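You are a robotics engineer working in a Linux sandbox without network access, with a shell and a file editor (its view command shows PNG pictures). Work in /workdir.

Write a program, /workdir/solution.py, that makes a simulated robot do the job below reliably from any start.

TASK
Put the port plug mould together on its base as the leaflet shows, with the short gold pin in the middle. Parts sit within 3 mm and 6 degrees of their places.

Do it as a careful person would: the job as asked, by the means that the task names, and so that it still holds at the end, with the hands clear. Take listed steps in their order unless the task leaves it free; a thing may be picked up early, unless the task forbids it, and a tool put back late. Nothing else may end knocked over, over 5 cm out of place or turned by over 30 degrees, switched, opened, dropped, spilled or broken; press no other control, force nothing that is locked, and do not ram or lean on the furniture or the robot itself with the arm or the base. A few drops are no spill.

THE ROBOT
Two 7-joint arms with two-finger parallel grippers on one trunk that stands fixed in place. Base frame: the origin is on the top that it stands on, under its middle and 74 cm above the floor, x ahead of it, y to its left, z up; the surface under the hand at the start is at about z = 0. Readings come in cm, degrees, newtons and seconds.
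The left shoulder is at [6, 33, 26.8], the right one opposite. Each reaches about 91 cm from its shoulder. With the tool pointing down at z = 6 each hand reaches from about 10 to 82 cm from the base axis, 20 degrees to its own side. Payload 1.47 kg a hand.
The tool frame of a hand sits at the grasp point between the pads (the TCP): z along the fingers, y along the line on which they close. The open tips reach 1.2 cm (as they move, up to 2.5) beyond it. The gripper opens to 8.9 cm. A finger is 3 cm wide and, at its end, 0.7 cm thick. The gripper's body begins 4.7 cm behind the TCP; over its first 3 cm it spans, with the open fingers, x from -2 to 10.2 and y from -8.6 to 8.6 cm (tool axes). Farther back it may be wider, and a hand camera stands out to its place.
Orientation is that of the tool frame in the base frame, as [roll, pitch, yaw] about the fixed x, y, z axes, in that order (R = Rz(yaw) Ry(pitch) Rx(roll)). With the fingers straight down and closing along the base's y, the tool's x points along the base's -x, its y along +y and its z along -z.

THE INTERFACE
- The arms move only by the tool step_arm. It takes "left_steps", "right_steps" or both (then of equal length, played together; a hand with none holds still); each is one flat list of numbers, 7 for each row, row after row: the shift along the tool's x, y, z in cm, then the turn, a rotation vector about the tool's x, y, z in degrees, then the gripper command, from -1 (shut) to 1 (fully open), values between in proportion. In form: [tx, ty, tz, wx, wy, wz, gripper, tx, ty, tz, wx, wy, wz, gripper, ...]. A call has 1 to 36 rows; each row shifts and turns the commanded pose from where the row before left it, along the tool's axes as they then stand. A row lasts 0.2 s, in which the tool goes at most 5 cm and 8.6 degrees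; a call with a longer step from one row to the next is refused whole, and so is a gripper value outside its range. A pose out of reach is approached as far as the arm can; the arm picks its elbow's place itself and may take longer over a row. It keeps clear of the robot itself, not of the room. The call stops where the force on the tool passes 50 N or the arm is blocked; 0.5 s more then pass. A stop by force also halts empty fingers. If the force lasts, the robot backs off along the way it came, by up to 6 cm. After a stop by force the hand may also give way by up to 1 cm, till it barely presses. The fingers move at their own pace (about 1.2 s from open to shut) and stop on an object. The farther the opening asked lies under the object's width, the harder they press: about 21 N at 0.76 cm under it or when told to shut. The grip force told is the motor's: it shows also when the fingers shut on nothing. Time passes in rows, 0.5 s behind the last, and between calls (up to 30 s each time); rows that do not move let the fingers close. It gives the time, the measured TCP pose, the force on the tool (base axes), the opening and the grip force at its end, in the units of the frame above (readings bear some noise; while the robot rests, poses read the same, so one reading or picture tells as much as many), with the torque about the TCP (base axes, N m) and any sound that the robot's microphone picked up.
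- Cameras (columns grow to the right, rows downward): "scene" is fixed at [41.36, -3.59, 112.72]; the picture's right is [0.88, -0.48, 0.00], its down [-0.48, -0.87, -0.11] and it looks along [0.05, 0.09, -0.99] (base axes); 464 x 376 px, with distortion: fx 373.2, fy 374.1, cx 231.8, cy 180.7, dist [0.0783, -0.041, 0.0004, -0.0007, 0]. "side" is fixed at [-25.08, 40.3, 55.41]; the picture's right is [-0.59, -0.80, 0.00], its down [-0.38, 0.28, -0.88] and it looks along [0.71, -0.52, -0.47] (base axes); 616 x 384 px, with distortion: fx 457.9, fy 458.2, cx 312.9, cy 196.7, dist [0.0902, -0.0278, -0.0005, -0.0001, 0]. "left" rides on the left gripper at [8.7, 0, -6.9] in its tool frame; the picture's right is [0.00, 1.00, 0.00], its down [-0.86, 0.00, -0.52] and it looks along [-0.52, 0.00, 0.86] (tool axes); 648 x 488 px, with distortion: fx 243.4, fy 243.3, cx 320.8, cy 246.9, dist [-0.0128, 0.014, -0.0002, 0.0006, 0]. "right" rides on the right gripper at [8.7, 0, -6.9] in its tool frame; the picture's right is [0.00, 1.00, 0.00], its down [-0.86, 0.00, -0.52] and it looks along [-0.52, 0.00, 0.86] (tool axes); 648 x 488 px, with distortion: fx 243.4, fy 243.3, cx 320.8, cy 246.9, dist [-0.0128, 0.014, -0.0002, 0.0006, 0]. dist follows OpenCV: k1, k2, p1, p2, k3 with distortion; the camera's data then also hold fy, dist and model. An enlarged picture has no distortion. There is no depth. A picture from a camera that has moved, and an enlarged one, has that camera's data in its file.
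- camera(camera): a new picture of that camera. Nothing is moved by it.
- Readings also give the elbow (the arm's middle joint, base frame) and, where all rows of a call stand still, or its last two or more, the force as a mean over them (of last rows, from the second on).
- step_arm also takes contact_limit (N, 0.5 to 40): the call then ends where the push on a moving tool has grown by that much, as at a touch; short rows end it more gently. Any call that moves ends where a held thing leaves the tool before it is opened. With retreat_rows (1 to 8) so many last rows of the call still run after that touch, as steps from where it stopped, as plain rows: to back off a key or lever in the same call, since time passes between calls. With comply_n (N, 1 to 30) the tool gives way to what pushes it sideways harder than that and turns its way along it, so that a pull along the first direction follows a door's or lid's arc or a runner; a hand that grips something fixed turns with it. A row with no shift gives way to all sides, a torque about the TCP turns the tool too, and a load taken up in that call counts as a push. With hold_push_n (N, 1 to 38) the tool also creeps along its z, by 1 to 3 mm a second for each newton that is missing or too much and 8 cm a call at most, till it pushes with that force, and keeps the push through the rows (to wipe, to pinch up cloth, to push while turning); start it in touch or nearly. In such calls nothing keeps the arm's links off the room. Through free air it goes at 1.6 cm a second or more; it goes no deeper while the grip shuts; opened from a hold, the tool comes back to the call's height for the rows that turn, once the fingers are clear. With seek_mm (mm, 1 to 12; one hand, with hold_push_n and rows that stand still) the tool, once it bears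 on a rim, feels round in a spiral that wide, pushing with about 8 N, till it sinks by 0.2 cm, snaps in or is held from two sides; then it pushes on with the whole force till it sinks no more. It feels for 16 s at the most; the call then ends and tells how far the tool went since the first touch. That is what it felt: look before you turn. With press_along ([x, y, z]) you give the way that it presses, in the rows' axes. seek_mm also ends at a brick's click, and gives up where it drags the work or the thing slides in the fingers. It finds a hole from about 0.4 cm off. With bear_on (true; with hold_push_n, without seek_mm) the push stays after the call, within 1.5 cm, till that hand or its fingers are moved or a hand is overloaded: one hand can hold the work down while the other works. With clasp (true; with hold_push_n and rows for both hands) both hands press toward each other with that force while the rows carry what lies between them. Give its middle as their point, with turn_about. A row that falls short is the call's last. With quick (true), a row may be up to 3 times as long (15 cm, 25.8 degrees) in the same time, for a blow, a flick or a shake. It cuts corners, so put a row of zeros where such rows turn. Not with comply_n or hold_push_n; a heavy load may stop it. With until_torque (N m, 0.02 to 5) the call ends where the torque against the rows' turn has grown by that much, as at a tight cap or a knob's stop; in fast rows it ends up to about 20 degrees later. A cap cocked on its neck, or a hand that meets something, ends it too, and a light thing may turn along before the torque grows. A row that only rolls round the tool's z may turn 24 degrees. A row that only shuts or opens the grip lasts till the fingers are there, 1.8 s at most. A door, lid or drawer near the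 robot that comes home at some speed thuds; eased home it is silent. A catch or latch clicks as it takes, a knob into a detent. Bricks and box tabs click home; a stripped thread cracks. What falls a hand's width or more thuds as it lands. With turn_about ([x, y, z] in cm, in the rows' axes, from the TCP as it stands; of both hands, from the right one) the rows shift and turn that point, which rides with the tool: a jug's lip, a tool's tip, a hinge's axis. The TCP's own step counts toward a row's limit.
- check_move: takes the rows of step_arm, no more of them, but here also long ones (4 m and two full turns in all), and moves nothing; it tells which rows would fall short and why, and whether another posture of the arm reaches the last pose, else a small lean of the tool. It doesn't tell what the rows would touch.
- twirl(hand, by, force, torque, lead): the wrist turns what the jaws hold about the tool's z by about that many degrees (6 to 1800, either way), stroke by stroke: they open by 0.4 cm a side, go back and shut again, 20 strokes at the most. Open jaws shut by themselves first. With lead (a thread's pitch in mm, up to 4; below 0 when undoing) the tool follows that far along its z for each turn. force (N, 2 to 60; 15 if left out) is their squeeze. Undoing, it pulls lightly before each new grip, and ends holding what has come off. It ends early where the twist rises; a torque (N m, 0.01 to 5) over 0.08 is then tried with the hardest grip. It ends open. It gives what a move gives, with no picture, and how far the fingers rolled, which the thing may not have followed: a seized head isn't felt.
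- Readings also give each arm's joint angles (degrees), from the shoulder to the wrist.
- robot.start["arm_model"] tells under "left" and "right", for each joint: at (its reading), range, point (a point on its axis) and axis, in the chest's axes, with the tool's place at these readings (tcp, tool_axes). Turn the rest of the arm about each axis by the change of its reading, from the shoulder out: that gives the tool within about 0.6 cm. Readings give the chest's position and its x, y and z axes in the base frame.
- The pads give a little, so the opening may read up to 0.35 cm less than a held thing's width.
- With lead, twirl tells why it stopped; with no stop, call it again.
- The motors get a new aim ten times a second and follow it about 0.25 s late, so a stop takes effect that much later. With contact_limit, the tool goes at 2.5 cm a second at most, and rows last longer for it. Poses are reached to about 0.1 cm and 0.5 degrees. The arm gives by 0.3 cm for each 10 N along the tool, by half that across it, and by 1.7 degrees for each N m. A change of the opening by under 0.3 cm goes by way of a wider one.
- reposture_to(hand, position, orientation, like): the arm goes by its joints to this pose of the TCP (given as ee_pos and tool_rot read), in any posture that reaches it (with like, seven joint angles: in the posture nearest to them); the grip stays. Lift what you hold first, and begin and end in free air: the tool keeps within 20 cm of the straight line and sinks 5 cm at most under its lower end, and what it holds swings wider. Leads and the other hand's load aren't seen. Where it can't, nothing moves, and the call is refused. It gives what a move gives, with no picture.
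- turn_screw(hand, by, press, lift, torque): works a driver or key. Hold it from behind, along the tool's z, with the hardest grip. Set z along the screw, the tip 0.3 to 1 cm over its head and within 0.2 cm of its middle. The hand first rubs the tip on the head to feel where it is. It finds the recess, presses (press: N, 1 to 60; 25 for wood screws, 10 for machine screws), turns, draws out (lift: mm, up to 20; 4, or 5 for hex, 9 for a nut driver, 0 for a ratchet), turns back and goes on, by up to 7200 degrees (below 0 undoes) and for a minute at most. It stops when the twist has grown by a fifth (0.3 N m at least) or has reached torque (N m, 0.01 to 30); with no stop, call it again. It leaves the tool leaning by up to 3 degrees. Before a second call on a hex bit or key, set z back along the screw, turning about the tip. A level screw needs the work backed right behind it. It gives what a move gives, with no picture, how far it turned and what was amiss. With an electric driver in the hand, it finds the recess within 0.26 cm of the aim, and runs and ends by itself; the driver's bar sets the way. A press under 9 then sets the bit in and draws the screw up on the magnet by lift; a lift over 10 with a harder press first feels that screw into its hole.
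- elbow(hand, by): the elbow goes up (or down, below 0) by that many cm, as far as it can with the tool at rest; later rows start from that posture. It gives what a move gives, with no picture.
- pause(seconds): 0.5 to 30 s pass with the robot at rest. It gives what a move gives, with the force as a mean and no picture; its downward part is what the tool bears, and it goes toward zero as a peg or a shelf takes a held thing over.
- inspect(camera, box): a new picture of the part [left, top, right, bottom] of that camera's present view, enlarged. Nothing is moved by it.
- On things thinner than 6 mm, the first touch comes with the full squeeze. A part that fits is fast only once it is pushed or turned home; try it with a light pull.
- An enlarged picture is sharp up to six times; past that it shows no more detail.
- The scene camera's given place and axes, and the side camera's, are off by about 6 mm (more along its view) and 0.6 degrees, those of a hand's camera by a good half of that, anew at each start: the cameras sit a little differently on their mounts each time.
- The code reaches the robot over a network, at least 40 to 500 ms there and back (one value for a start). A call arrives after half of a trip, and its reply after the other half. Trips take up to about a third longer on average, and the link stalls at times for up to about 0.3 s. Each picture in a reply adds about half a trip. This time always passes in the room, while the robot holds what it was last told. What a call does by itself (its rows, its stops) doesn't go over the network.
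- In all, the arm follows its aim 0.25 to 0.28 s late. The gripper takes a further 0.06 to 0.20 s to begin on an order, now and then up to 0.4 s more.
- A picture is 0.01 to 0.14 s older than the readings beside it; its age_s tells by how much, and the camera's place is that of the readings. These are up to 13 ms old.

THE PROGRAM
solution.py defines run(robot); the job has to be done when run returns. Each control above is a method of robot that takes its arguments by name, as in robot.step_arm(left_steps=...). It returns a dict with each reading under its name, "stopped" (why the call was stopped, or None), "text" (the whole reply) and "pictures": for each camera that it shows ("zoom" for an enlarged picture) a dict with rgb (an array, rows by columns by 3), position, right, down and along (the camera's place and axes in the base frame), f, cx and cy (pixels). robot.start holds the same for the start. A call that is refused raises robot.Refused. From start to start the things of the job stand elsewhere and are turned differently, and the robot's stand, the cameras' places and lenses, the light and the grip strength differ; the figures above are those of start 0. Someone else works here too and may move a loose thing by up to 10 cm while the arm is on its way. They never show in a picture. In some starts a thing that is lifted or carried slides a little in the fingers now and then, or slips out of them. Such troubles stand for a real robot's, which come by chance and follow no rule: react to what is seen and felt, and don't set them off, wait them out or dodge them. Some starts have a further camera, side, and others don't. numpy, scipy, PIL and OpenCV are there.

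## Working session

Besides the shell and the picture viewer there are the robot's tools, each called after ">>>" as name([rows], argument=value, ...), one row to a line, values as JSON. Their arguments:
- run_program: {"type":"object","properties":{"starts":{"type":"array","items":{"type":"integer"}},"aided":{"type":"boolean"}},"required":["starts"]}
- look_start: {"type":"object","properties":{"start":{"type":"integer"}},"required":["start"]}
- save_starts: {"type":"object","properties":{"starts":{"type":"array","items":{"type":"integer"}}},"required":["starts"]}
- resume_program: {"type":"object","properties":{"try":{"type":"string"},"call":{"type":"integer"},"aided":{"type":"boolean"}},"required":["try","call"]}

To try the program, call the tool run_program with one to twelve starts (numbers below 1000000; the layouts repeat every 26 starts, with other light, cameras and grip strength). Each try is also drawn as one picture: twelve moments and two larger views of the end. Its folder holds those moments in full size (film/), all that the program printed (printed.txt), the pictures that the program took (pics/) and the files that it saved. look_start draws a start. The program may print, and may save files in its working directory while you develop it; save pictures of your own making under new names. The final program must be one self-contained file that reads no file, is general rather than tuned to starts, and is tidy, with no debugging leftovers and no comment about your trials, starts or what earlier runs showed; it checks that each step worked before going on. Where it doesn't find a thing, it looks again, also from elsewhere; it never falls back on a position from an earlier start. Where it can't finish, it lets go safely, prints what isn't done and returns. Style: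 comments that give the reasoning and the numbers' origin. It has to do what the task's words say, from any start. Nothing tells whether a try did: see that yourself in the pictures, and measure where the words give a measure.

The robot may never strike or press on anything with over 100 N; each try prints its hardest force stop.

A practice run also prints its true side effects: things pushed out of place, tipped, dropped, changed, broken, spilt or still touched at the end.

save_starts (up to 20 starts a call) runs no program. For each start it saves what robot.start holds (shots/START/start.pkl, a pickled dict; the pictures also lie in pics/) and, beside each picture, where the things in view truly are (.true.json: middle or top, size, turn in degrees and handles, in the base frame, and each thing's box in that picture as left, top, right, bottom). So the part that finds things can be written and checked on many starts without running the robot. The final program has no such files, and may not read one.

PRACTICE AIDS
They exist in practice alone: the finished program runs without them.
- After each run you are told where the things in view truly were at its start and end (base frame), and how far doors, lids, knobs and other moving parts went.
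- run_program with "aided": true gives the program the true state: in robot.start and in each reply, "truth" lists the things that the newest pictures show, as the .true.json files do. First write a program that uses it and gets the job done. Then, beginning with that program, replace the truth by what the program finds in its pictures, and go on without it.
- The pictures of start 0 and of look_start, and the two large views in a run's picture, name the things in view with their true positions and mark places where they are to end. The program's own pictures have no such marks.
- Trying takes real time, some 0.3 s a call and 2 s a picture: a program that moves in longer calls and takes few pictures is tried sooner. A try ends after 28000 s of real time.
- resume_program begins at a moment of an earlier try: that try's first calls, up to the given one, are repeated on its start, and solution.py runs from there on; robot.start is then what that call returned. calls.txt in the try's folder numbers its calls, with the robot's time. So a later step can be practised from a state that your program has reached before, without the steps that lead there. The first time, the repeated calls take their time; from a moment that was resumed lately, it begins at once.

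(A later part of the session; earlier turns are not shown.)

```bash
cd /workdir && cat src/25_body.py src/30_vision.py
```

```text
# ---------------------------------------------------------------------------
# The robot's body, measured on pictures of it from the fixed cameras
# ---------------------------------------------------------------------------

HANDS = ("left", "right")
FULL_OPENING = 8.88
WRIST = 24.7    # from the TCP back to the flange's axis crossing
# Balls that cover the right arm with all joints at 0 (the left is its mirror image):
# the link they ride on (0 is the fixed foot), x, y, z from the shoulder, radius.
ARM_BALLS = np.array([
    (0, 0, 0, -24, 6.3), (0, 0, 0, -19, 5.4), (0, 0, 0, -14, 5.4), (0, 0, 0, -8, 5.4),
    (1, 0, 0, 0, 5.5), (1, 0, -2, 0, 5.5),
    (2, 0, 7.5, 0, 5.5), (2, 0, 7, 5, 5.2), (2, 0, 4, 10, 5), (2, 0, 8, 14, 4.2), (2, 0, 0, 14, 5),
    (3, 0, 0, 20, 5), (3, 2.5, 0, 25, 5), (3, 5.25, 0, 29.3, 5), (3, 5.25, 2, 29.3, 5),
    (4, 5.25, -7, 29.3, 5), (4, 3, -6.5, 34, 5), (4, -2.5, 0, 36, 4.8), (4, -1, -3, 39, 4.5), (4, -2.5, 0, 43, 4.5),
    (5, -2.5, 0, 48, 4.5), (5, -2.5, -3, 52, 4), (5, -2.5, -7, 57, 3.2), (5, -2.5, -7, 63.5, 3.8),
    (6, -2.5, 0, 63.5, 4.8), (6, -10.1, 0, 63.5, 4.8), (6, -10.1, 0, 69, 4.8)])
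# Between the arms stands a mast on a round foot and a bracket; it leans away from the table.
MAST = Shape([(-4, 7, -2.9, 2.9, 7.5, 11.4)], rods=[(0, 0, 5.1, 0, 5.5), (0, 0, 4, 5.5, 7.5), (-7.3, 0, 3.9, 7.5, 12.3)],
             balls=[(-0.26 * rise, 0, 11 + rise, max(2.1, rise / 9)) for rise in range(0, 76, 2)])


def finger_tips(opening):
    """How far the tips reach beyond the TCP: each finger swings on a 5.5 cm link."""
    return math.sqrt(5.5 ** 2 - (opening / 2 - 0.9) ** 2) - 2.97


def gripper(opening):
    """The hand's shape in the tool frame."""
    y, tip = opening / 2, finger_tips(opening)
    finger = [(-1.6, 1.6, y, y + 0.7, tip - 4.1, tip),                    # pad
              (-0.9, 0.9, y + 0.7, y + 1.3, tip - 4.1, tip - 0.9),        # its back
              (-1.5, 1.5, y + 0.3, y + 2.5, tip - 5.6, tip - 3.7),        # knuckles
              (-1.5, 1.5, y + 0.3, y + 3.9, tip - 8.5, tip - 5.2)]
    mirrored = [(x0, x1, -y1, -y0, z0, z1) for x0, x1, y0, y1, z0, z1 in finger]
    body = [(-2.0, 2.0, -5.0, 5.0, -7.7, -4.7), (-3.0, 3.0, -5.6, 5.6, -10.5, -7.7), (-3.8, 3.8, -5.6, 5.6, -17, -10.5),
            (-5.7, -3.6, -1.7, 1.7, -12.6, -8.2), (3.0, 8.0, -1.2, 1.2, -12.6, -8.4),    # a plug, the camera's strut
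            (7.6, 8.6, -1.25, 1.25, -9.6, -7.0), (8.6, 11.0, -1.25, 1.25, -9.6, -6.3)]   # the camera
    return Shape(finger + mirrored + body)


def fingers_and_nose(opening):
    """The part of the hand that its own camera can see."""
    return Shape(gripper(opening).boxes[:9])


class Chain:
    """One arm's kinematics, for many postures at once (n x 7 joint angles)."""

    def __init__(self, start, hand):
        model = start["arm_model"][hand]
        chest = frame(np.array(start["chest axes"], float).T, start["chest position"])
        self.at, self.range = np.array(model["at"], float), np.array(model["range"], float)
        self.points = moved(chest, model["point"])
        self.axes = np.array(model["axis"]) @ chest[:3, :3].T
        self.axes /= length(self.axes)[:, None]
        self.skews = np.array([np.cross(np.eye(3), axis) for axis in self.axes])
        self.rest = chest @ frame(Rotation.from_matrix(np.array(model["tool_axes"]).T).as_matrix(), model["tcp"])
        self.shoulder, self.side = self.points[0], 1 if hand == "right" else -1
        self.link_of, self.radii = ARM_BALLS[:, 0].astype(int), ARM_BALLS[:, 4]
        centres = np.column_stack([ARM_BALLS[:, 1:4] * (1, self.side, 1) + self.shoulder, np.ones(len(ARM_BALLS))])
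        self.centres = np.linalg.solve(self.links(np.zeros((1, 7)))[0, self.link_of], centres[..., None])

    def links(self, postures):
        """How the foot and each link have moved from where the model describes them."""
        angles = np.radians(postures - self.at)[..., None, None]
        joints = np.tile(np.eye(4), (len(postures), 8, 1, 1))
        spins = np.eye(3) + np.sin(angles) * self.skews + (1 - np.cos(angles)) * (self.skews @ self.skews)
        joints[:, 1:, :3, :3] = spins
        joints[:, 1:, :3, 3] = self.points - (spins @ self.points[..., None])[..., 0]
        for i in range(2, 8):
            joints[:, i] = joints[:, i - 1] @ joints[:, i]
        return joints

    def tools(self, postures):
        return self.links(postures)[:, 7] @ self.rest

    def balls(self, postures):
        return (self.links(postures)[:, self.link_of] @ self.centres)[..., :3, 0]

    def solve(self, goals, postures, swivel=True):
        """Postures near the given ones that reach the goals, and which of them do.

        Without swivel the third joint stays as given, which settles the elbow's place.
        """
        postures = np.array(postures, float)
        busy = np.arange(len(postures))
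        # Stay 8 degrees off the joints' ends, where the controller swings the elbow about.
        low, high = self.range[:, 0] + 8, self.range[:, 1] - 8
        for _ in range(40):
            links = self.links(postures[busy])
            tools = links[:, 7] @ self.rest
            # A radian weighs as much as 30 cm, about the hand's length.
            errors = np.hstack([goals[busy, :3, 3] - tools[:, :3, 3],
                                30 * np.radians(twist(goals[busy, :3, :3] @ tools[:, :3, :3].transpose(0, 2, 1)))])
            open_ = length(errors) > 0.02
            busy, links, tools, errors = busy[open_], links[open_, :7], tools[open_], errors[open_]
            if not len(busy):
                break
            axes = (links[..., :3, :3] @ self.axes[..., None])[..., 0]
            points = (links[..., :3, :3] @ self.points[..., None])[..., 0] + links[..., :3, 3]
            effect = np.concatenate([cross(axes, tools[:, None, :3, 3] - points), 30 * axes], 2)
            effect[:, 2] *= swivel
            steps = (effect @ np.linalg.solve(effect.transpose(0, 2, 1) @ effect + np.eye(6), errors[..., None]))[..., 0]
            steps /= np.maximum(1, np.abs(steps).max(1, keepdims=True) / 0.4)
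            postures[busy] = np.clip(postures[busy] + np.degrees(steps), low, high)
        return postures, ~np.isin(np.arange(len(postures)), busy)

    def guesses(self, goals, swivel):
        """Elbow-up postures that face the goals, to start solving from."""
        wrists = goals[:, :3, 3] - WRIST * goals[:, :3, 2] - self.shoulder
        facing = np.degrees(np.arctan2(wrists[:, 1], wrists[:, 0]))
        # The last joint reads 0 with the camera on the hand's far side; the tool's y tells its heading.
        heading = np.degrees(np.arctan2(goals[:, 0, 1], -goals[:, 1, 1]))
        out = length(wrists[:, :2])
        postures = np.zeros((len(goals), 7))
        postures[:, 0] = facing * self.side - swivel
        postures[:, 1] = np.interp(out, (10, 40, 70), (-45, 0, 60))
        postures[:, 2] = swivel
        postures[:, 3] = np.interp(out, (10, 40, 70), (165, 125, 50))
        postures[:, 5] = 60
        postures[:, 6] = wrapped(facing - heading) * self.side
        return postures


# ---------------------------------------------------------------------------
# Seeing: colour says where a thing may be, its edges say exactly where it is
# ---------------------------------------------------------------------------

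class View:
    """One picture as that of an ideal pinhole camera, with what stood in its way."""

    def __init__(self, picture, mount, blockers, wood=None):
        self.told = frame(Rotation.from_matrix(np.column_stack(
            [picture["right"], picture["down"], picture["along"]])).as_matrix(), picture["position"])
        self.pose = self.told @ mount
        self.blockers = list(blockers)
        self.f = float(picture["f"])
        # The given centre counts from a pixel's corner, OpenCV from its middle.
        self.centre = np.array([picture["cx"], picture["cy"]], float) - 0.5
        self.rgb = np.ascontiguousarray(picture["rgb"])
        self.size = np.array(self.rgb.shape[1::-1])
        if np.any(picture.get("dist", 0)):
            real, ideal = (np.array([[self.f, 0, self.centre[0]], [0, fy, self.centre[1]], [0, 0, 1]])
                           for fy in (picture.get("fy", self.f), self.f))
            maps = cv2.initUndistortRectifyMap(real, np.array(picture["dist"], float), None, ideal,
                                               tuple(int(n) for n in self.size), cv2.CV_32FC1)
            self.rgb = cv2.remap(self.rgb, *maps, cv2.INTER_CUBIC, borderMode=cv2.BORDER_REPLICATE)
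        self._wood, self._slopes, self._colours, self._covered = wood, {}, None, None

    @property
    def eye(self):
        return self.pose[:3, 3]

    def project(self, points):
        """Pixels of the points, and which of them fall inside the picture."""
        local = (points - self.eye) @ self.pose[:3, :3]
        pixels = self.f * local[..., :2] / np.maximum(local[..., 2:], 1e-3) + self.centre
        return pixels, (local[..., 2] > 1) & (pixels > 2).all(-1) & (pixels < self.size - 3).all(-1)

    def zoom_at(self, point):
        """Pixels for each cm at that point."""
        return self.f / max((point - self.eye) @ self.pose[:3, 2], 1)

    def flow(self, points):
        """How each point's pixel moves with the point: n x 2 x 3."""
        local = (points - self.eye) @ self.pose[:3, :3]
        axes = self.pose[:3, :3].T
        return (axes[:2] - (local[:, :2] / local[:, 2:])[..., None] * axes[2]) * (self.f / local[:, 2, None, None])

    def sees(self, points, others=()):
        seen = self.project(points)[1]
        # The robot's outline is known to some mm only, the measured things' exactly.
        for things, grow in ((self.blockers, 0.1), (others, -0.02)):
            for thing in things:
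                seen[seen] = ~thing.hides(points[seen], self.eye, grow)
        return seen

    def slopes(self, blur=0.8):
        """Gradients of the three colours; the root evens out dark and bright parts."""
        if blur not in self._slopes:
            image = cv2.GaussianBlur(np.sqrt(self.rgb.astype(np.float32) + 8) * 20, (0, 0), blur)
            self._slopes[blur] = [cv2.Sobel(image, cv2.CV_32F, *way, scale=blur / 6.4) for way in ((1, 0), (0, 1))]
        return self._slopes[blur]

    def tints(self):
        """log(R/G), log(B/G) and log brightness of each pixel."""
        image = cv2.GaussianBlur(self.rgb.astype(np.float32), (0, 0), 0.7) + 5
        red, green, blue = cv2.split(np.log(image))
        return cv2.merge([red - green, blue - green, np.log(image.mean(2))])

    @property
    def wood(self):
        """The table's tint in this picture: it stands for the camera's cast and exposure."""
        if self._wood is None or len(self._wood) < 3:
            tints = self.tints()[::4, ::4].reshape(-1, 3)
            tints = tints[tints[:, 2] > np.median(tints[:, 2]) - 0.5]
            usual, reaches = (WOOD, (0.2, 0.15, 0.1, 0.06)) if self._wood is None else (self._wood, (0.07,))
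            found = np.append(usual, np.median(tints[:, 2]))
            for reach in reaches:
                near = length(tints[:, :2] - found[:2]) < reach
                if near.mean() > 0.02:
                    found = np.median(tints[near], 0)
            self._wood = found
        return self._wood

    def colours(self):
        """Each pixel's place in COLOURS."""
        if self._colours is None:
            tints = self.tints() - self.wood.astype(np.float32)
            nearest = np.full(tints.shape[:2], np.inf, np.float32)
            self._colours = np.zeros(tints.shape[:2], np.uint8)
            for index, samples in enumerate(COLOURS.values()):
                for red, blue, bright in samples:
                    # Light changes brightness much more than tint, so brightness counts little.
                    gap = (tints[..., 0] - red) ** 2 + (tints[..., 1] - blue) ** 2 + 0.03 * (tints[..., 2] - bright) ** 2
                    self._colours[gap < nearest] = index
                    nearest = np.minimum(nearest, gap)
        return self._colours

    def coloured(self, points, names):
        """1 where a point shows one of these colours, 0 where another, NaN where it's unseen."""
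        if self._covered is None:
            # One ray for each square of 6 pixels tells where the robot or the leaflet is in the way.
            rows, columns = (np.arange(2.5, n + 3, 6) for n in self.size[::-1])
            rays = np.insert((grid(rows, columns)[:, ::-1] - self.centre) / self.f, 2, 1, axis=1) @ self.pose[:3, :3].T
            ends = self.eye + rays * (self.eye[2] / np.maximum(-rays[:, 2:], 0.2))
            self._covered = np.zeros(len(ends), bool)
            for thing in self.blockers:
                self._covered[~self._covered] = thing.hides(ends[~self._covered], self.eye, 0.2)
            self._covered = self._covered.reshape(len(rows), -1)
        pixels, inside = self.project(points)
        x, y = np.moveaxis(np.clip(np.rint(pixels), 0, self.size - 1).astype(int), -1, 0)
        wanted = np.array([name in names for name in COLOURS], np.float32)
        return np.where(inside & ~self._covered[y // 6, x // 6], wanted[self.colours()[y, x]], np.float32(np.nan))


def outline(thing, view, others=()):
    """The thing's edge points that the view sees: places, pixels and normals in the picture."""
    eye = moved(inverse(thing.pose), view.eye)
    local, along = thing.shape.edges(eye)
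    points, along = moved(thing.pose, local), along @ thing.pose[:3, :3].T
    # An edge along the ground is blurred by its contact shadow, so it is left out.
    keep = ~thing.shape.hides(local, eye, -0.02) & ((local[:, 2] > 0.02) | (lean_of(thing.pose) > 45))
    keep &= points[:, 2] > 0.15
    keep[keep] = view.sees(points[keep], others)
    points, along = points[keep], along[keep]
    way = np.einsum("nij,nj->ni", view.flow(points), along)
    keep = length(way) > 0.15 * view.zoom_at(thing.pose[:3, 3])
    return points[keep], view.project(points[keep])[0], (way[:, ::-1] * (-1, 1))[keep] / length(way[keep])[:, None]


def nearest_edges(view, pixels, normals, reach):
    """How far along each normal the best edge lies (in pixels), and whether there is one."""
    steps = np.arange(-math.ceil(reach) - 1, math.ceil(reach) + 1.1, 0.5)
    x, y = (pixels[:, :, None] + normals[:, :, None] * steps).astype(np.float32).transpose(1, 0, 2)
    gx, gy = (cv2.remap(slope, x, y, cv2.INTER_CUBIC) for slope in view.slopes())
    nx, ny = normals[:, None, :1], normals[:, None, 1:]
    across, along = length(gx * nx + gy * ny), length(gy * nx - gx * ny)
    before, here, after = across[:, :-2], across[:, 1:-1], across[:, 2:]
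    # Grain makes slopes of up to about 2.5; a true edge is steeper and runs the right way.
    peak = (here >= before) & (here > after) & (here > 1.7 * along[:, 1:-1]) & (here > 2.5)
    best = (peak * np.sqrt(here) * np.exp(-1.4 * (steps[1:-1] / reach) ** 2)).argmax(1)
    pick = np.arange(len(pixels)), best
    before, here, after = before[pick], here[pick], after[pick]
    return steps[1:-1][best] + 0.25 * (before - after) / np.minimum(before - 2 * here + after, -1e-6), peak[pick]


def freedom(xy=0.0, z=0.0, lean=0.0, yaw=0.0):
    """How far (cm, degrees) a fit may take a pose from the expected one; 0 holds it."""
    return np.maximum([xy, xy, z, math.radians(lean), math.radians(lean), math.radians(yaw)], 1e-6)


class Fit:
    """A pose found by its edges, and the share of the visible edges that bear it out."""

    def __init__(self, pose, share=0.0, count=0):
        self.pose, self.share, self.count = pose, share, count


def fit(thing, views, loose, others=(), reach=0.3, about=None, mount=None):
    """Draws the thing's edges onto those in the views, searching ever more narrowly.

    loose counts along and about the axes of the pose about (else level ones at the thing's foot).
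    With a mount, the views' camera mount is fitted too, and changed in place.
    """
    now = Thing(thing.shape, thing.pose)
    about = shift(*thing.pose[:3, 3]) if about is None else about
    pivot, axes = about[:3, 3], about[:3, :3]
    stiff = 1 / np.concatenate([loose, MOUNT_ERROR if mount is not None else np.full(6, 1e-6)]) ** 2
    total = np.zeros(12)
    for narrowing in (1, 1, 0.5, 0.25, 0.12, 0.06, 0.06):
        rows, gaps, widths, count = [], [], [], 0
        for view in views:
            points, pixels, normals = outline(now, view, others)
            if len(points):
                width = np.clip(reach * narrowing * view.zoom_at(pivot), 2, 30)
                gap, found = nearest_edges(view, pixels, normals, width)
                pull = np.einsum("ni,nij->nj", normals, view.flow(points))
                rows.append(np.hstack([pull @ axes, cross(points - pivot, pull) @ axes, -pull @ view.pose[:3, :3],
                                       -cross(points - view.eye, pull) @ view.pose[:3, :3]])[found])
                gaps.append(gap[found])
                widths.append(np.full(found.sum(), max(0.5, width / 4)))
                count += len(points)
        if sum(map(len, gaps)) < 6:
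            return Fit(now.pose)
        rows, gaps, widths = np.vstack(rows), np.concatenate(gaps), np.concatenate(widths)
        step = np.zeros(12)
        for _ in range(5):
            # Neighbouring points err together, so each counts as if it were 5 widths uncertain.
            weighted = rows.T / (widths ** 2 + (gaps - rows @ step) ** 2) / 25
            step = np.linalg.solve(weighted @ rows + np.diag(stiff), weighted @ gaps - stiff * total)
        total += step
        now.pose = nudged(now.pose, np.append(axes @ step[:3], axes @ step[3:6]), pivot)
        if mount is not None:
            mount[:] = mount @ nudged(np.eye(4), step[6:], np.zeros(3))
            for view in views:
                view.pose = view.told @ mount
    return Fit(now.pose, np.sum(np.abs(gaps - rows @ step) < 1.2) / count, count)


def snap(shape, poses, view, radius, others=()):
    """Slides each pose over a level disc and gives the one that lies best on the view's edges."""
    zoom = view.zoom_at(poses[0][:3, 3])
    blur = next((b for b in (0.8, 1.6, 3.2) if b > zoom * radius / 16), 6.4)
    gx, gy = view.slopes(blur)
    step = max(1.5 * blur / zoom, radius / 12)
    slides = grid(*[np.arange(-(radius // step), radius // step + 1) * step] * 2)
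    slides = slides[length(slides) <= radius]
    best, best_pose = 0.0, poses[0]
    for pose in poses:
        points, pixels, normals = (a[::1 + len(a) // 150] for a in outline(Thing(shape, pose), view, others))
        if len(points) < 8:
            continue
        at = pixels[:, :, None] + view.flow(points)[:, :, :2] @ slides.T
        x, y = at.astype(np.float32).transpose(1, 0, 2)
        dx, dy = cv2.remap(gx, x, y, cv2.INTER_LINEAR), cv2.remap(gy, x, y, cv2.INTER_LINEAR)
        nx, ny = normals.T.astype(np.float32)[:, :, None, None]
        across, along = ((dx * nx + dy * ny) ** 2).sum(2), ((dy * nx - dx * ny) ** 2).sum(2)
        # Any clear edge counts about 1, so that one glaring edge can't outvote the rest.
        scores = ((across - along) / (across + along + 60)).sum(0) / (len(points) + 10)
        if scores.max() > best:
            best, best_pose = scores.max(), shift(*slides[scores.argmax()]) @ pose
    return best_pose


def spots(kind, rest, view, low, high, most):
    """The level poses between low and high where the view shows a patch of the kind's colours and size.

    rest is the attitude in which it stands or lies on the table.
    """
    corners = moved(rest, kind.shape.corners())
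    top = BASE.shape.boxes[0, 2, 1] if kind is BASE else corners[:, 2].max()
    upright_round = kind.round and lean_of(rest) < 1
    if kind.round and not upright_round:
        top /= 2
    cell = 0.25 if kind.radius < 3 else 0.5
    xs, ys = (np.arange(a, b, cell) for a, b in zip(low, high))
    patch = view.coloured(grid(xs, ys, [top]), kind.colours).reshape(len(xs), len(ys))
    half = int((length(corners[:, :2]).max() + 1.5) / cell)
    best, best_yaw = np.zeros(patch.shape, np.float32), np.zeros(patch.shape)
    for yaw in [0] if upright_round else range(0, 360 if kind.round else 180, 15):
        inside = np.zeros((2 * half + 1,) * 2, np.uint8)
        hull = cv2.convexHull(np.rint(moved(turn("z", yaw), corners)[:, 1::-1] / cell + half).astype(np.int32))
        cv2.fillConvexPoly(inside, hull, 1)
        around = cv2.dilate(inside, np.ones((5, 5), np.uint8)) - inside
        # What is unseen counts a little against the patch, so a half hidden thing still shows.
        score = (cv2.filter2D(np.nan_to_num(patch, nan=0.3), -1, inside / inside.sum())
                 - 0.8 * cv2.filter2D(np.nan_to_num(patch, nan=0.4), -1, around / around.sum()))
        best_yaw[score > best] = yaw
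        best = np.maximum(best, score)
    found = []
    while len(found) < most and best.max() > 0.2:
        i, j = np.unravel_index(best.argmax(), best.shape)
        found.append(flat(xs[i], ys[j], best_yaw[i, j]) @ rest)
        cv2.circle(best, (int(j), int(i)), int(max(1.5, kind.radius / 2) / cell), 0, -1)
    return found


def settle(kind, pose, view, others=(), radius=2.0, swing=15):
    """From a rough pose on the table to a fitted one."""
    turns = [0] if kind.round and lean_of(pose) < 1 else spaced(-swing, swing, 30 / max(kind.radius, 4))
    poses = [nudged(pose, np.radians([0, 0, 0, 0, 0, a]), pose[:3, 3]) for a in turns]
    pose = snap(kind.shape, poses, view, radius, others)
    return fit(Thing(kind.shape, pose), [view], freedom(xy=0.5, yaw=5 * (len(poses) > 1)), others, min(0.3, radius / 2))


def colour_share(part, view, others=()):
    """How much of what the view shows of the part has its colours (NaN if it shows none of it)."""
    eye = moved(inverse(part.pose), view.eye)
    local = part.shape.skin()
    # Tops show the colour best; a part that isn't upright or has no top to speak of shows it all over.
    if part.upright and part.kind not in (GOLD_PIN, STEEL_PIN):
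        local = local[local[:, 2] > part.kind.height - 0.3]
    local = local[~part.shape.hides(local, eye, -0.02)] * (0.8, 0.8, 1)
    points = moved(part.pose, local)
    shown = view.coloured(points[view.sees(points, others)], part.kind.colours)
    shown = shown[~np.isnan(shown)]
    return shown.mean() if len(shown) > 2 else math.nan


def find_leaflet(base, views):
    """The front edge of the leaflet, which faces a long side of the base; None if it isn't seen."""
    board = moved(LEAFLET_STANCE, np.vstack([grid(spaced(-20, 20, 5), [1.2], [0]),
                                             grid([-20, -10, 0, 10, 20], [4, 8, 12, 16, 22, 28], [0])]))
    table = np.vstack([grid(spaced(-20, 20, 5), [-1.2], [0]),
                       moved(LEAFLET_STANCE, grid([-22.2, 22.2], [0.5, 2, 4, 6, 9, 12], [0]))])
    poses = np.array([base @ turn("z", side) @ flat(*place) for side in (0, 180)
                      for place in grid(spaced(-27, 27, 1.5), spaced(18, 32, 1), spaced(-12, 12, 3))])
    # Each point votes: the table's wood should show round the board, and not on it.
    votes = 0
    for view, (points, sign) in itertools.product(views, ((table, 1), (board, -1))):
        placed = points @ poses[:, :3, :3].transpose(0, 2, 1) + poses[:, None, :3, 3]
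        votes += sign * np.nansum(view.coloured(placed, ("wood",)) - 0.5, 1)
    rough = poses[votes.argmax()] @ LEAFLET_STANCE
    found = fit(Thing(LEAFLET, rough), views, freedom(xy=1, yaw=3), reach=1.5)
    return found.pose @ inverse(LEAFLET_STANCE) if votes.max() > 15 and found.count > 40 else None
```

```bash
cd /workdir && cat src/40_plan.py src/50_rig.py
```

```text
# ---------------------------------------------------------------------------
# Planning: ways for one arm that keep clear of the room, the robot and the parts
# ---------------------------------------------------------------------------

DOWN = turn("y", 180)
CARRY_HEIGHT = 14.5    # loads and finger tips travel 3 cm over the pillars


class Space:
    """What one arm must keep clear of. Its gaps are what is left over the margins, in cm."""

    def __init__(self, chain, table, room, other_arm, things):
        self.chain, self.to_table = chain, inverse(table)
        self.room, self.other_arm = room, other_arm
        self.mould = Thing(Shape([(-10, 10, -5, 5, 0, 13)]), table)
        self.tall = [thing for thing in things if moved(thing.pose, thing.shape.corners())[:, 2].max() > 5]
        self.loose = np.vstack([moved(thing.pose, thing.shape.skin()) for thing in things])
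        # The leaflet and the mast get 1.2 cm, for what is not known of their places; the other arm gets 3.
        balls = [np.insert(moved(thing.pose, thing.shape.skin()), 3, 1.2, axis=1) for thing in room]
        balls += [MAST.balls + (0, 0, 0, 1.2), other_arm[0].shape.balls + (0, 0, 0, 3)]
        balls.append(np.insert(moved(other_arm[1].pose, other_arm[1].shape.corners()), 3, 5, axis=1))
        self.balls = np.vstack(balls)

    def _walls(self, points):
        local = moved(self.to_table, points)
        return np.minimum(TABLE_HIGH[1] - local[..., 1], local[..., 0] - TABLE_LOW[0])

    def arm_gaps(self, postures, hand):
        link, radii = self.chain.link_of, self.chain.radii
        centres = self.chain.balls(postures)
        moving = centres[:, link >= 2]
        gaps = [self._walls(moving) - 1.5, moving[..., 2] - 6, self.mould.distance(moving) - 1.5]
        gaps += [thing.distance(moving) - 1.5 for thing in self.room + self.tall]
        gaps += [thing.distance(moving) - 3 for thing in self.other_arm]
        gaps = (np.min(gaps, 0) - radii[link >= 2]).min(1)
        # The wrist and the hand against the same arm's foot and shoulder.
        near, far = link <= 2, link >= 5
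        apart = length(centres[:, near, None] - centres[:, None, far]) - radii[near, None] - radii[far]
        tools = self.chain.tools(postures)
        to_hand = hand.distance((centres[:, link <= 3] - tools[:, None, :3, 3]) @ tools[:, :3, :3]) - radii[link <= 3]
        return np.min([gaps, apart.min((1, 2)) - 1, to_hand.min(1) - 1.5], 0)

    def hand_gaps(self, tools, hand, margin):
        """The margin is the one to keep from the parts. Gaps over 2 cm all read 2."""
        corners = hand.corners()
        placed = corners @ tools[:, :3, :3].transpose(0, 2, 1) + tools[:, None, :3, 3]
        gaps = np.minimum(self._walls(placed).min(1) - 1.5, 2)
        # The tips may come close to the table, so it only counts once they would touch.
        gaps[placed[..., 2].min(1) < 0.1] = -1
        balls = np.vstack([self.balls, np.insert(self.loose, 3, margin, axis=1)])
        reach = balls[:, 3:] + 2
        within = ((balls[:, :3] > placed.min((0, 1)) - reach) & (balls[:, :3] < placed.max((0, 1)) + reach)).all(1)
        balls, reach = balls[within], reach[within]
        for i, tool in enumerate(tools):
            local = (balls[:, :3] - tool[:3, 3]) @ tool[:3, :3]
            close = ((local > corners.min(0) - reach) & (local < corners.max(0) + reach)).all(1)
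            if close.any():
                gaps[i] = min(gaps[i], (hand.distance(local[close]) - balls[close, 3]).min())
        return gaps

    def gaps(self, postures, hand, margin):
        return np.minimum(self.arm_gaps(postures, hand), self.hand_gaps(self.chain.tools(postures), hand, margin))

    def route(self, start, goal, hand, chance):
        """Postures to pass, with straight joint moves between them; None if there is no way."""
        ends = np.array([start, goal])
        # An end that is already inside a margin only asks that the way gets no worse than that.
        arm_floor = min(0, self.arm_gaps(ends, hand).min() - 0.2)
        hand_floor = min(0, self.hand_gaps(self.chain.tools(ends), hand, 2).min() - 0.2)
        lowest = min(CARRY_HEIGHT - 1, self._lowest(ends, hand).min() - 0.5)

        def free(postures):
            good = (self._lowest(postures, hand) > lowest) & (self.arm_gaps(postures, hand) > arm_floor)
            if good.any():
                good[good] = self.hand_gaps(self.chain.tools(postures[good]), hand, 2) > hand_floor
            return good

        def joined(a, b):
            way = np.linspace(a, b, 3 + int(np.abs((b - a) * JOINT_SWEEP).sum() / 3))
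            return free(way[::4]).all() and free(way).all()

        if joined(start, goal):
            return [goal]
        # Otherwise grow a tree from each end toward random postures near the straight move.
        trees = ([(start, None)], [(goal, None)])
        for spread in np.repeat((0.3, 0.6, 1, 1.5, 2), 2):
            vias = start + chance.random((40, 1)) * (goal - start) + chance.normal(size=(40, 7)) * JOINT_SPREAD * spread
            vias = np.clip(vias, self.chain.range[:, 0] + 12, self.chain.range[:, 1] - 12)
            for via in vias[free(vias)][:12]:
                nodes = [min(tree, key=lambda node: length((node[0] - via) * JOINT_SWEEP)) for tree in trees]
                links = [next((node for node in (tree[0], near) if joined(node[0], via)), None)
                         for tree, near in zip(trees, nodes)]
                if all(links):
                    return self._branch(links[0])[::-1][1:] + [via] + self._branch(links[1])
                for tree, node in zip(trees, links):
                    if node:
                        tree.append((via, node))
        return None

    @staticmethod
    def _branch(node):
        return [node[0]] + (Space._branch(node[1]) if node[1] else [])

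    def _lowest(self, postures, hand):
        tools = self.chain.tools(postures)
        return (tools[:, 2, :3] @ hand.corners().T).min(1) + tools[:, 2, 3]

    def postures(self, tools, hand, now, chance=None):
        """Postures that reach the tool poses, as (cost, which pose, posture), the best first.

        They are plain elbow-up ones; with chance, any that random guesses lead to.
        """
        if chance is None:
            which = np.tile(np.arange(len(tools)), 7)
            guesses = self.chain.guesses(tools[which], np.repeat((0, 20, -20, 45, -45, 75, -75), len(tools)))
        else:
            which = np.arange(400) % len(tools)
            guesses = self.chain.guesses(tools[which], 0) + chance.normal(size=(400, 7)) * (35, 25, 50, 20, 80, 40, 60)
        found, good = self.chain.solve(tools[which], guesses, swivel=chance is not None)
        # The arm is straight at 23 degrees of its fourth joint, and the wrist at 0 of its sixth.
        good &= (found[:, 3] > 36) & (np.abs(found[:, 5]) > 12) & (np.abs(found[:, ::2]).max(1) < 155)
        if not good.any():
            return []
        found, which = found[good], which[good]
        gaps = self.arm_gaps(found, hand)
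        costs = (np.abs(found[:, 2]) / 40 + np.abs(found[:, 4]) / 120 + np.maximum(np.abs(found[:, 6]) - 100, 0) / 25
                 + np.maximum(55 - found[:, 3], 0) / 10 + np.maximum(found[:, 3] - 155, 0) / 10
                 + np.maximum(3 - gaps, 0) + np.abs((found - now) * JOINT_SWEEP).sum(1) / 150)
        return [(costs[i], which[i], found[i]) for i in np.argsort(costs) if gaps[i] > 0]

    def follow(self, posture, tools, hand):
        """The posture after the tool has passed these poses, or None if the arm can't or would touch."""
        way = [posture]
        for tool in tools:
            found, good = self.chain.solve(tool[None], [way[-1]])
            if not good[0] or found[0, 3] < 33:
                return None
            way.append(found[0])
        return way[-1] if self.arm_gaps(np.array(way), hand).min() > 0 else None


# Roughly how far each joint swings the hand, in cm for a degree; and how widely to try it for a way round.
JOINT_SWEEP = np.array([1.0, 1.0, 0.7, 0.8, 0.4, 0.4, 0.2])
JOINT_SPREAD = np.array([20, 20, 25, 25, 20, 20, 30])


class Grip:
    """A tool pose that holds a part between the pads, and how wide it is there."""

    def __init__(self, tool, width, seats=True):
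        self.tool, self.width = tool, width
        self.seats = seats    # whether the part can be put into the mould from this grip


class Visit:
    """A checked way for a hand to a grip: to the high posture, then straight down to it."""

    def __init__(self, cost, hand, grip, opening, high, posture):
        self.cost, self.hand, self.grip, self.opening = cost, hand, grip, opening
        self.high, self.posture = high, posture


def laden(hand, part, tool):
    """The hand's shape with a box round the part that it holds at that tool pose."""
    corners = moved(inverse(tool) @ part.pose, part.shape.corners())
    return Shape(np.vstack([hand.boxes, [np.column_stack([corners.min(0), corners.max(0)])]]))


def pinch(middle, top, deepest, yaw, tilt, width):
    """The tool pose whose pads reach down to deepest, and touch a part evenly about its middle."""
    tool = turn("z", yaw) @ DOWN @ turn("y", tilt)
    pad = moved(tool, grid(spaced(-1.6, 1.6, 0.1), [0], finger_tips(width) - spaced(0, 4, 0.1)))
    rise = deepest - pad[:, 2].min()
    touching = pad[pad[:, 2] + rise <= top]
    return shift(*(middle[:2] - touching[:, :2].mean(0)), rise) @ tool


def grips(part, tilt):
    """The ways to hold a standing part, with the hand leaning by tilt about the pads' line."""
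    kind, middle = part.kind, part.pose[:3, 3]
    top = middle[2] + kind.height
    # A leaning pad touches with a corner only, so it goes deeper where the part allows.
    deepest = top - min(kind.bite + abs(tilt) / 45 * (kind is not INSERT), kind.height - 0.18)
    if kind.round:
        ways = [(yaw, kind.width) for yaw in range(0, 360, 15)]
    else:
        ways = [(yaw_of(part.pose) + yaw, kind.width) for yaw in (0, 180)]
        if kind is SPACER:
            ways += [(yaw + 90, 2.6) for yaw, _ in ways]
    return [Grip(pinch(middle, top, deepest, yaw, tilt, width), width, tilt == 0 and width == kind.width)
            for yaw, width in ways]


def best_visit(space, hand, now, part, choices, margin=0.25, plays=(0.75, 0.45), chance=None):
    """The best of the grips that this hand can come down to and leave with the part, or None.

    plays are the gaps to try between each open pad and the part.
    """
    best = None
    for width, play in itertools.product({grip.width for grip in choices}, plays):
        opening = min(width + 2 * play, FULL_OPENING)
        shape = gripper(opening)
        usable = [grip for grip in choices if grip.width == width]
        tools = np.array([grip.tool for grip in usable])
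        gaps = np.minimum(space.hand_gaps(tools, shape, margin), space.hand_gaps(tools, gripper(width), margin))
        usable, tools, gaps = list(itertools.compress(usable, gaps > 0)), tools[gaps > 0], gaps[gaps > 0]
        if not usable:
            continue
        options = [(cost + 2 * max(1 - gaps[i], 0) + 4 * (plays[0] - play), usable[i], posture)
                   for cost, i, posture in space.postures(tools, shape, now, chance)]
        for cost, grip, posture in sorted(options, key=lambda option: option[0])[:20]:
            if best and cost > best.cost:
                break
            for line in ways_up(part, grip, space.mould.pose[:2, 3]):
                # Straight up, a part stays within its own outline; on a slant it needs checking.
                swept = shape if length(line[-1, :2, 3] - grip.tool[:2, 3]) < 0.1 else laden(shape, part, grip.tool)
                high = space.follow(posture, line[3::4], shape)
                if high is not None and space.hand_gaps(line, swept, margin).min() > 0:
                    best = Visit(cost, hand, grip, opening, line[-1], high)
                    break
    return best


def ways_up(part, grip, middle):
    """Lines from the grip up to carrying height: plumb, or slanting toward the table's middle or the wrist."""
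    corners = np.vstack([moved(part.pose, part.shape.corners()), moved(grip.tool, gripper(grip.width).corners())])
    rise = max(CARRY_HEIGHT - corners[:, 2].min(), 5)
    inward, back = middle - grip.tool[:2, 3], -grip.tool[:2, 2]
    slants = [np.zeros(2)]
    if length(inward) > 20:
        slants += [inward / length(inward) * share for share in (0.3, 0.8)]
    if length(back) > 0.1:
        slants += [back * 0.6, back * 1.3]
    for slant in slants:
        yield np.array([shift(*(slant * up), up) @ grip.tool for up in np.linspace(0, rise, 17)[1:]])


# ---------------------------------------------------------------------------
# The robot's controls, in terms of poses
# ---------------------------------------------------------------------------

class Setback(Exception):
    """A step didn't work out; the job takes a fresh look and tries it again."""


class Rig:
    def __init__(self, robot):
        self.robot, self.now = robot, robot.start
        self.chains = {hand: Chain(robot.start, hand) for hand in HANDS}
        self.aims = {hand: self.tool(hand) for hand in HANDS}
        self.openings = dict.fromkeys(HANDS, FULL_OPENING)
        self.screens = [Thing(MAST)]    # fixed things that stand in the cameras' way
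        self.mounts = {camera: np.eye(4) for camera in robot.start["pictures"]}
        self.first = {camera: View(picture, np.eye(4), self._blockers(camera))
                      for camera, picture in robot.start["pictures"].items()}
        self.lenses = {hand: inverse(self.tool(hand)) @ self.first[hand].told for hand in HANDS}

    def tool(self, hand):
        return frame(Rotation.from_euler("xyz", self.now[hand + "_tool_rot"], degrees=True).as_matrix(),
                     self.now[hand + "_ee_pos"])

    def posture(self, hand):
        return np.array(self.now[hand + "_joint angles"], float)

    def width(self, hand):
        return float(np.clip(self.now[hand + "_gripper_width"], 0, FULL_OPENING))

    def body(self, hand, shape=gripper):
        """The arm and its hand as things."""
        chain = self.chains[hand]
        balls = np.column_stack([chain.balls(self.posture(hand)[None])[0], chain.radii])
        return [Thing(Shape(balls=balls)), Thing(shape(self.width(hand)), self.tool(hand))]

    def _blockers(self, camera):
        return self.screens + [thing for hand in HANDS
                               for thing in self.body(hand, fingers_and_nose if hand == camera else gripper)]

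    def look(self, camera, points=None):
        """A new picture: the whole view, or one enlarged round these points (None if they are out of sight)."""
        first = self.first[camera]
        if points is None:
            picture = self.robot.camera(camera=camera)["pictures"][camera]
        else:
            pose = (self.tool(camera) @ self.lenses[camera] if camera in HANDS else first.told) @ self.mounts[camera]
            local = moved(inverse(pose), points)
            pixels = first.f * local[:, :2] / np.maximum(local[:, 2:], 1) + first.centre
            if not ((local[:, 2] > 1) & (pixels > 0).all(1) & (pixels < first.size).all(1)).any():
                return None
            low, high = np.clip([pixels.min(0), pixels.max(0)], 0, first.size)
            # Pictures are sharp up to six times.
            size = first.size * np.clip(((high - low + 12) / first.size).max(), 1 / 6, 0.98)
            corner = np.clip((low + high - size) / 2, 0, first.size - size)
            box = [int(n) for n in (*corner, *(corner + size))]
            picture = self.robot.inspect(camera=camera, box=box)["pictures"]["zoom"]
        return View(picture, self.mounts[camera], self._blockers(camera), first.wood[:2])

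    def look_at(self, camera, thing, border=1.0):
        corners = moved(thing.pose, thing.shape.corners())
        return self.look(camera, (corners[:, None] + grid([-border, border], [-border, border], [0])).reshape(-1, 3))

    def rows(self, hand, poses, **options):
        """Takes the aim through these poses, one to a row. Gives why the arm stopped, or None."""
        command = 2 * self.openings[hand] / FULL_OPENING - 1
        for at in range(0, len(poses), 36):
            numbers = []
            for pose in poses[at:at + 36]:
                step = inverse(self.aims[hand]) @ pose
                numbers += [*step[:3, 3], *twist(step), command]
                self.aims[hand] = pose
            self.now = self.robot.step_arm(**{hand + "_steps": [float(n) for n in numbers]}, **options)
            if self.now["stopped"] or length(self.aims[hand][:3, 3] - self.tool(hand)[:3, 3]) > 0.6:
                self.aims[hand] = self.tool(hand)
                return self.now["stopped"] or "the hand fell short"
        return None

    def line(self, hand, goal, pace=2.5, **options):
        """Moves straight to the goal, at about pace cm a row, setting off and ending gently."""
        start = self.aims[hand]
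        way = np.append(goal[:3, 3] - start[:3, 3], np.radians(twist(goal @ inverse(start))))
        count = math.ceil(max(length(way[:3]) / pace, math.degrees(length(way[3:])) / 6, 1))
        steps = [0.3, 0.6] + [1] * (count - 1) + [0.6, 0.3] if count > 1 and pace > 1 else [1] * count
        shares = np.cumsum(steps) / np.sum(steps)
        return self.rows(hand, [nudged(start, way * share, start[:3, 3]) for share in shares], **options)

    def offset(self, hand, goal):
        """The aim that brings the hand to the goal if it stays as far off its aim as it is now."""
        tool, aim = self.tool(hand), self.aims[hand]
        return frame(aim[:3, :3] @ tool[:3, :3].T @ goal[:3, :3], goal[:3, 3] + aim[:3, 3] - tool[:3, 3])

    def exactly(self, hand, goal, **options):
        """Moves to the goal and corrects what is left, since a move alone ends up to 1 mm off."""
        stop = self.line(hand, goal, **options)
        for _ in range(3):
            tool = self.tool(hand)
            if stop or (length(goal[:3, 3] - tool[:3, 3]) < 0.03 and length(twist(goal @ inverse(tool))) < 0.25):
                break
            stop = self.line(hand, self.offset(hand, goal), **options)
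        return stop

    def open(self, hand, opening):
        """Opens or shuts the fingers; a row that does only that lasts till they are there."""
        self.openings[hand] = min(opening, FULL_OPENING)
        self.rows(hand, [self.aims[hand]])

    def swing(self, hand, goal):
        """A straight joint move, cut into pieces that reposture_to takes as they are."""
        chain, start = self.chains[hand], self.posture(hand)
        for count in range(1, 9):
            places = chain.tools(np.linspace(start, goal, 8 * count + 1))[:, :3, 3]
            pieces = [places[8 * i:8 * i + 9] for i in range(count)]
            # It picks another way if the tool would stray 20 cm from the line or sink 5 cm under its lower end.
            if all(length(piece - np.linspace(piece[0], piece[-1], 9)).max() < 12
                   and piece[:, 2].min() > piece[::8, 2].min() - 3 for piece in pieces):
                break
        for posture in np.linspace(start, goal, count + 1)[1:]:
            tool = chain.tools(posture[None])[0]
            try:
                self.now = self.robot.reposture_to(
                    hand=hand, position=tool[:3, 3].tolist(), like=posture.tolist(),
                    orientation=Rotation.from_matrix(tool[:3, :3]).as_euler("xyz", degrees=True).tolist())
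            except self.robot.Refused as refusal:
                return str(refusal)
            self.aims[hand] = self.tool(hand) if self.now["stopped"] else tool
            if self.now["stopped"]:
                return self.now["stopped"]
        return None
```

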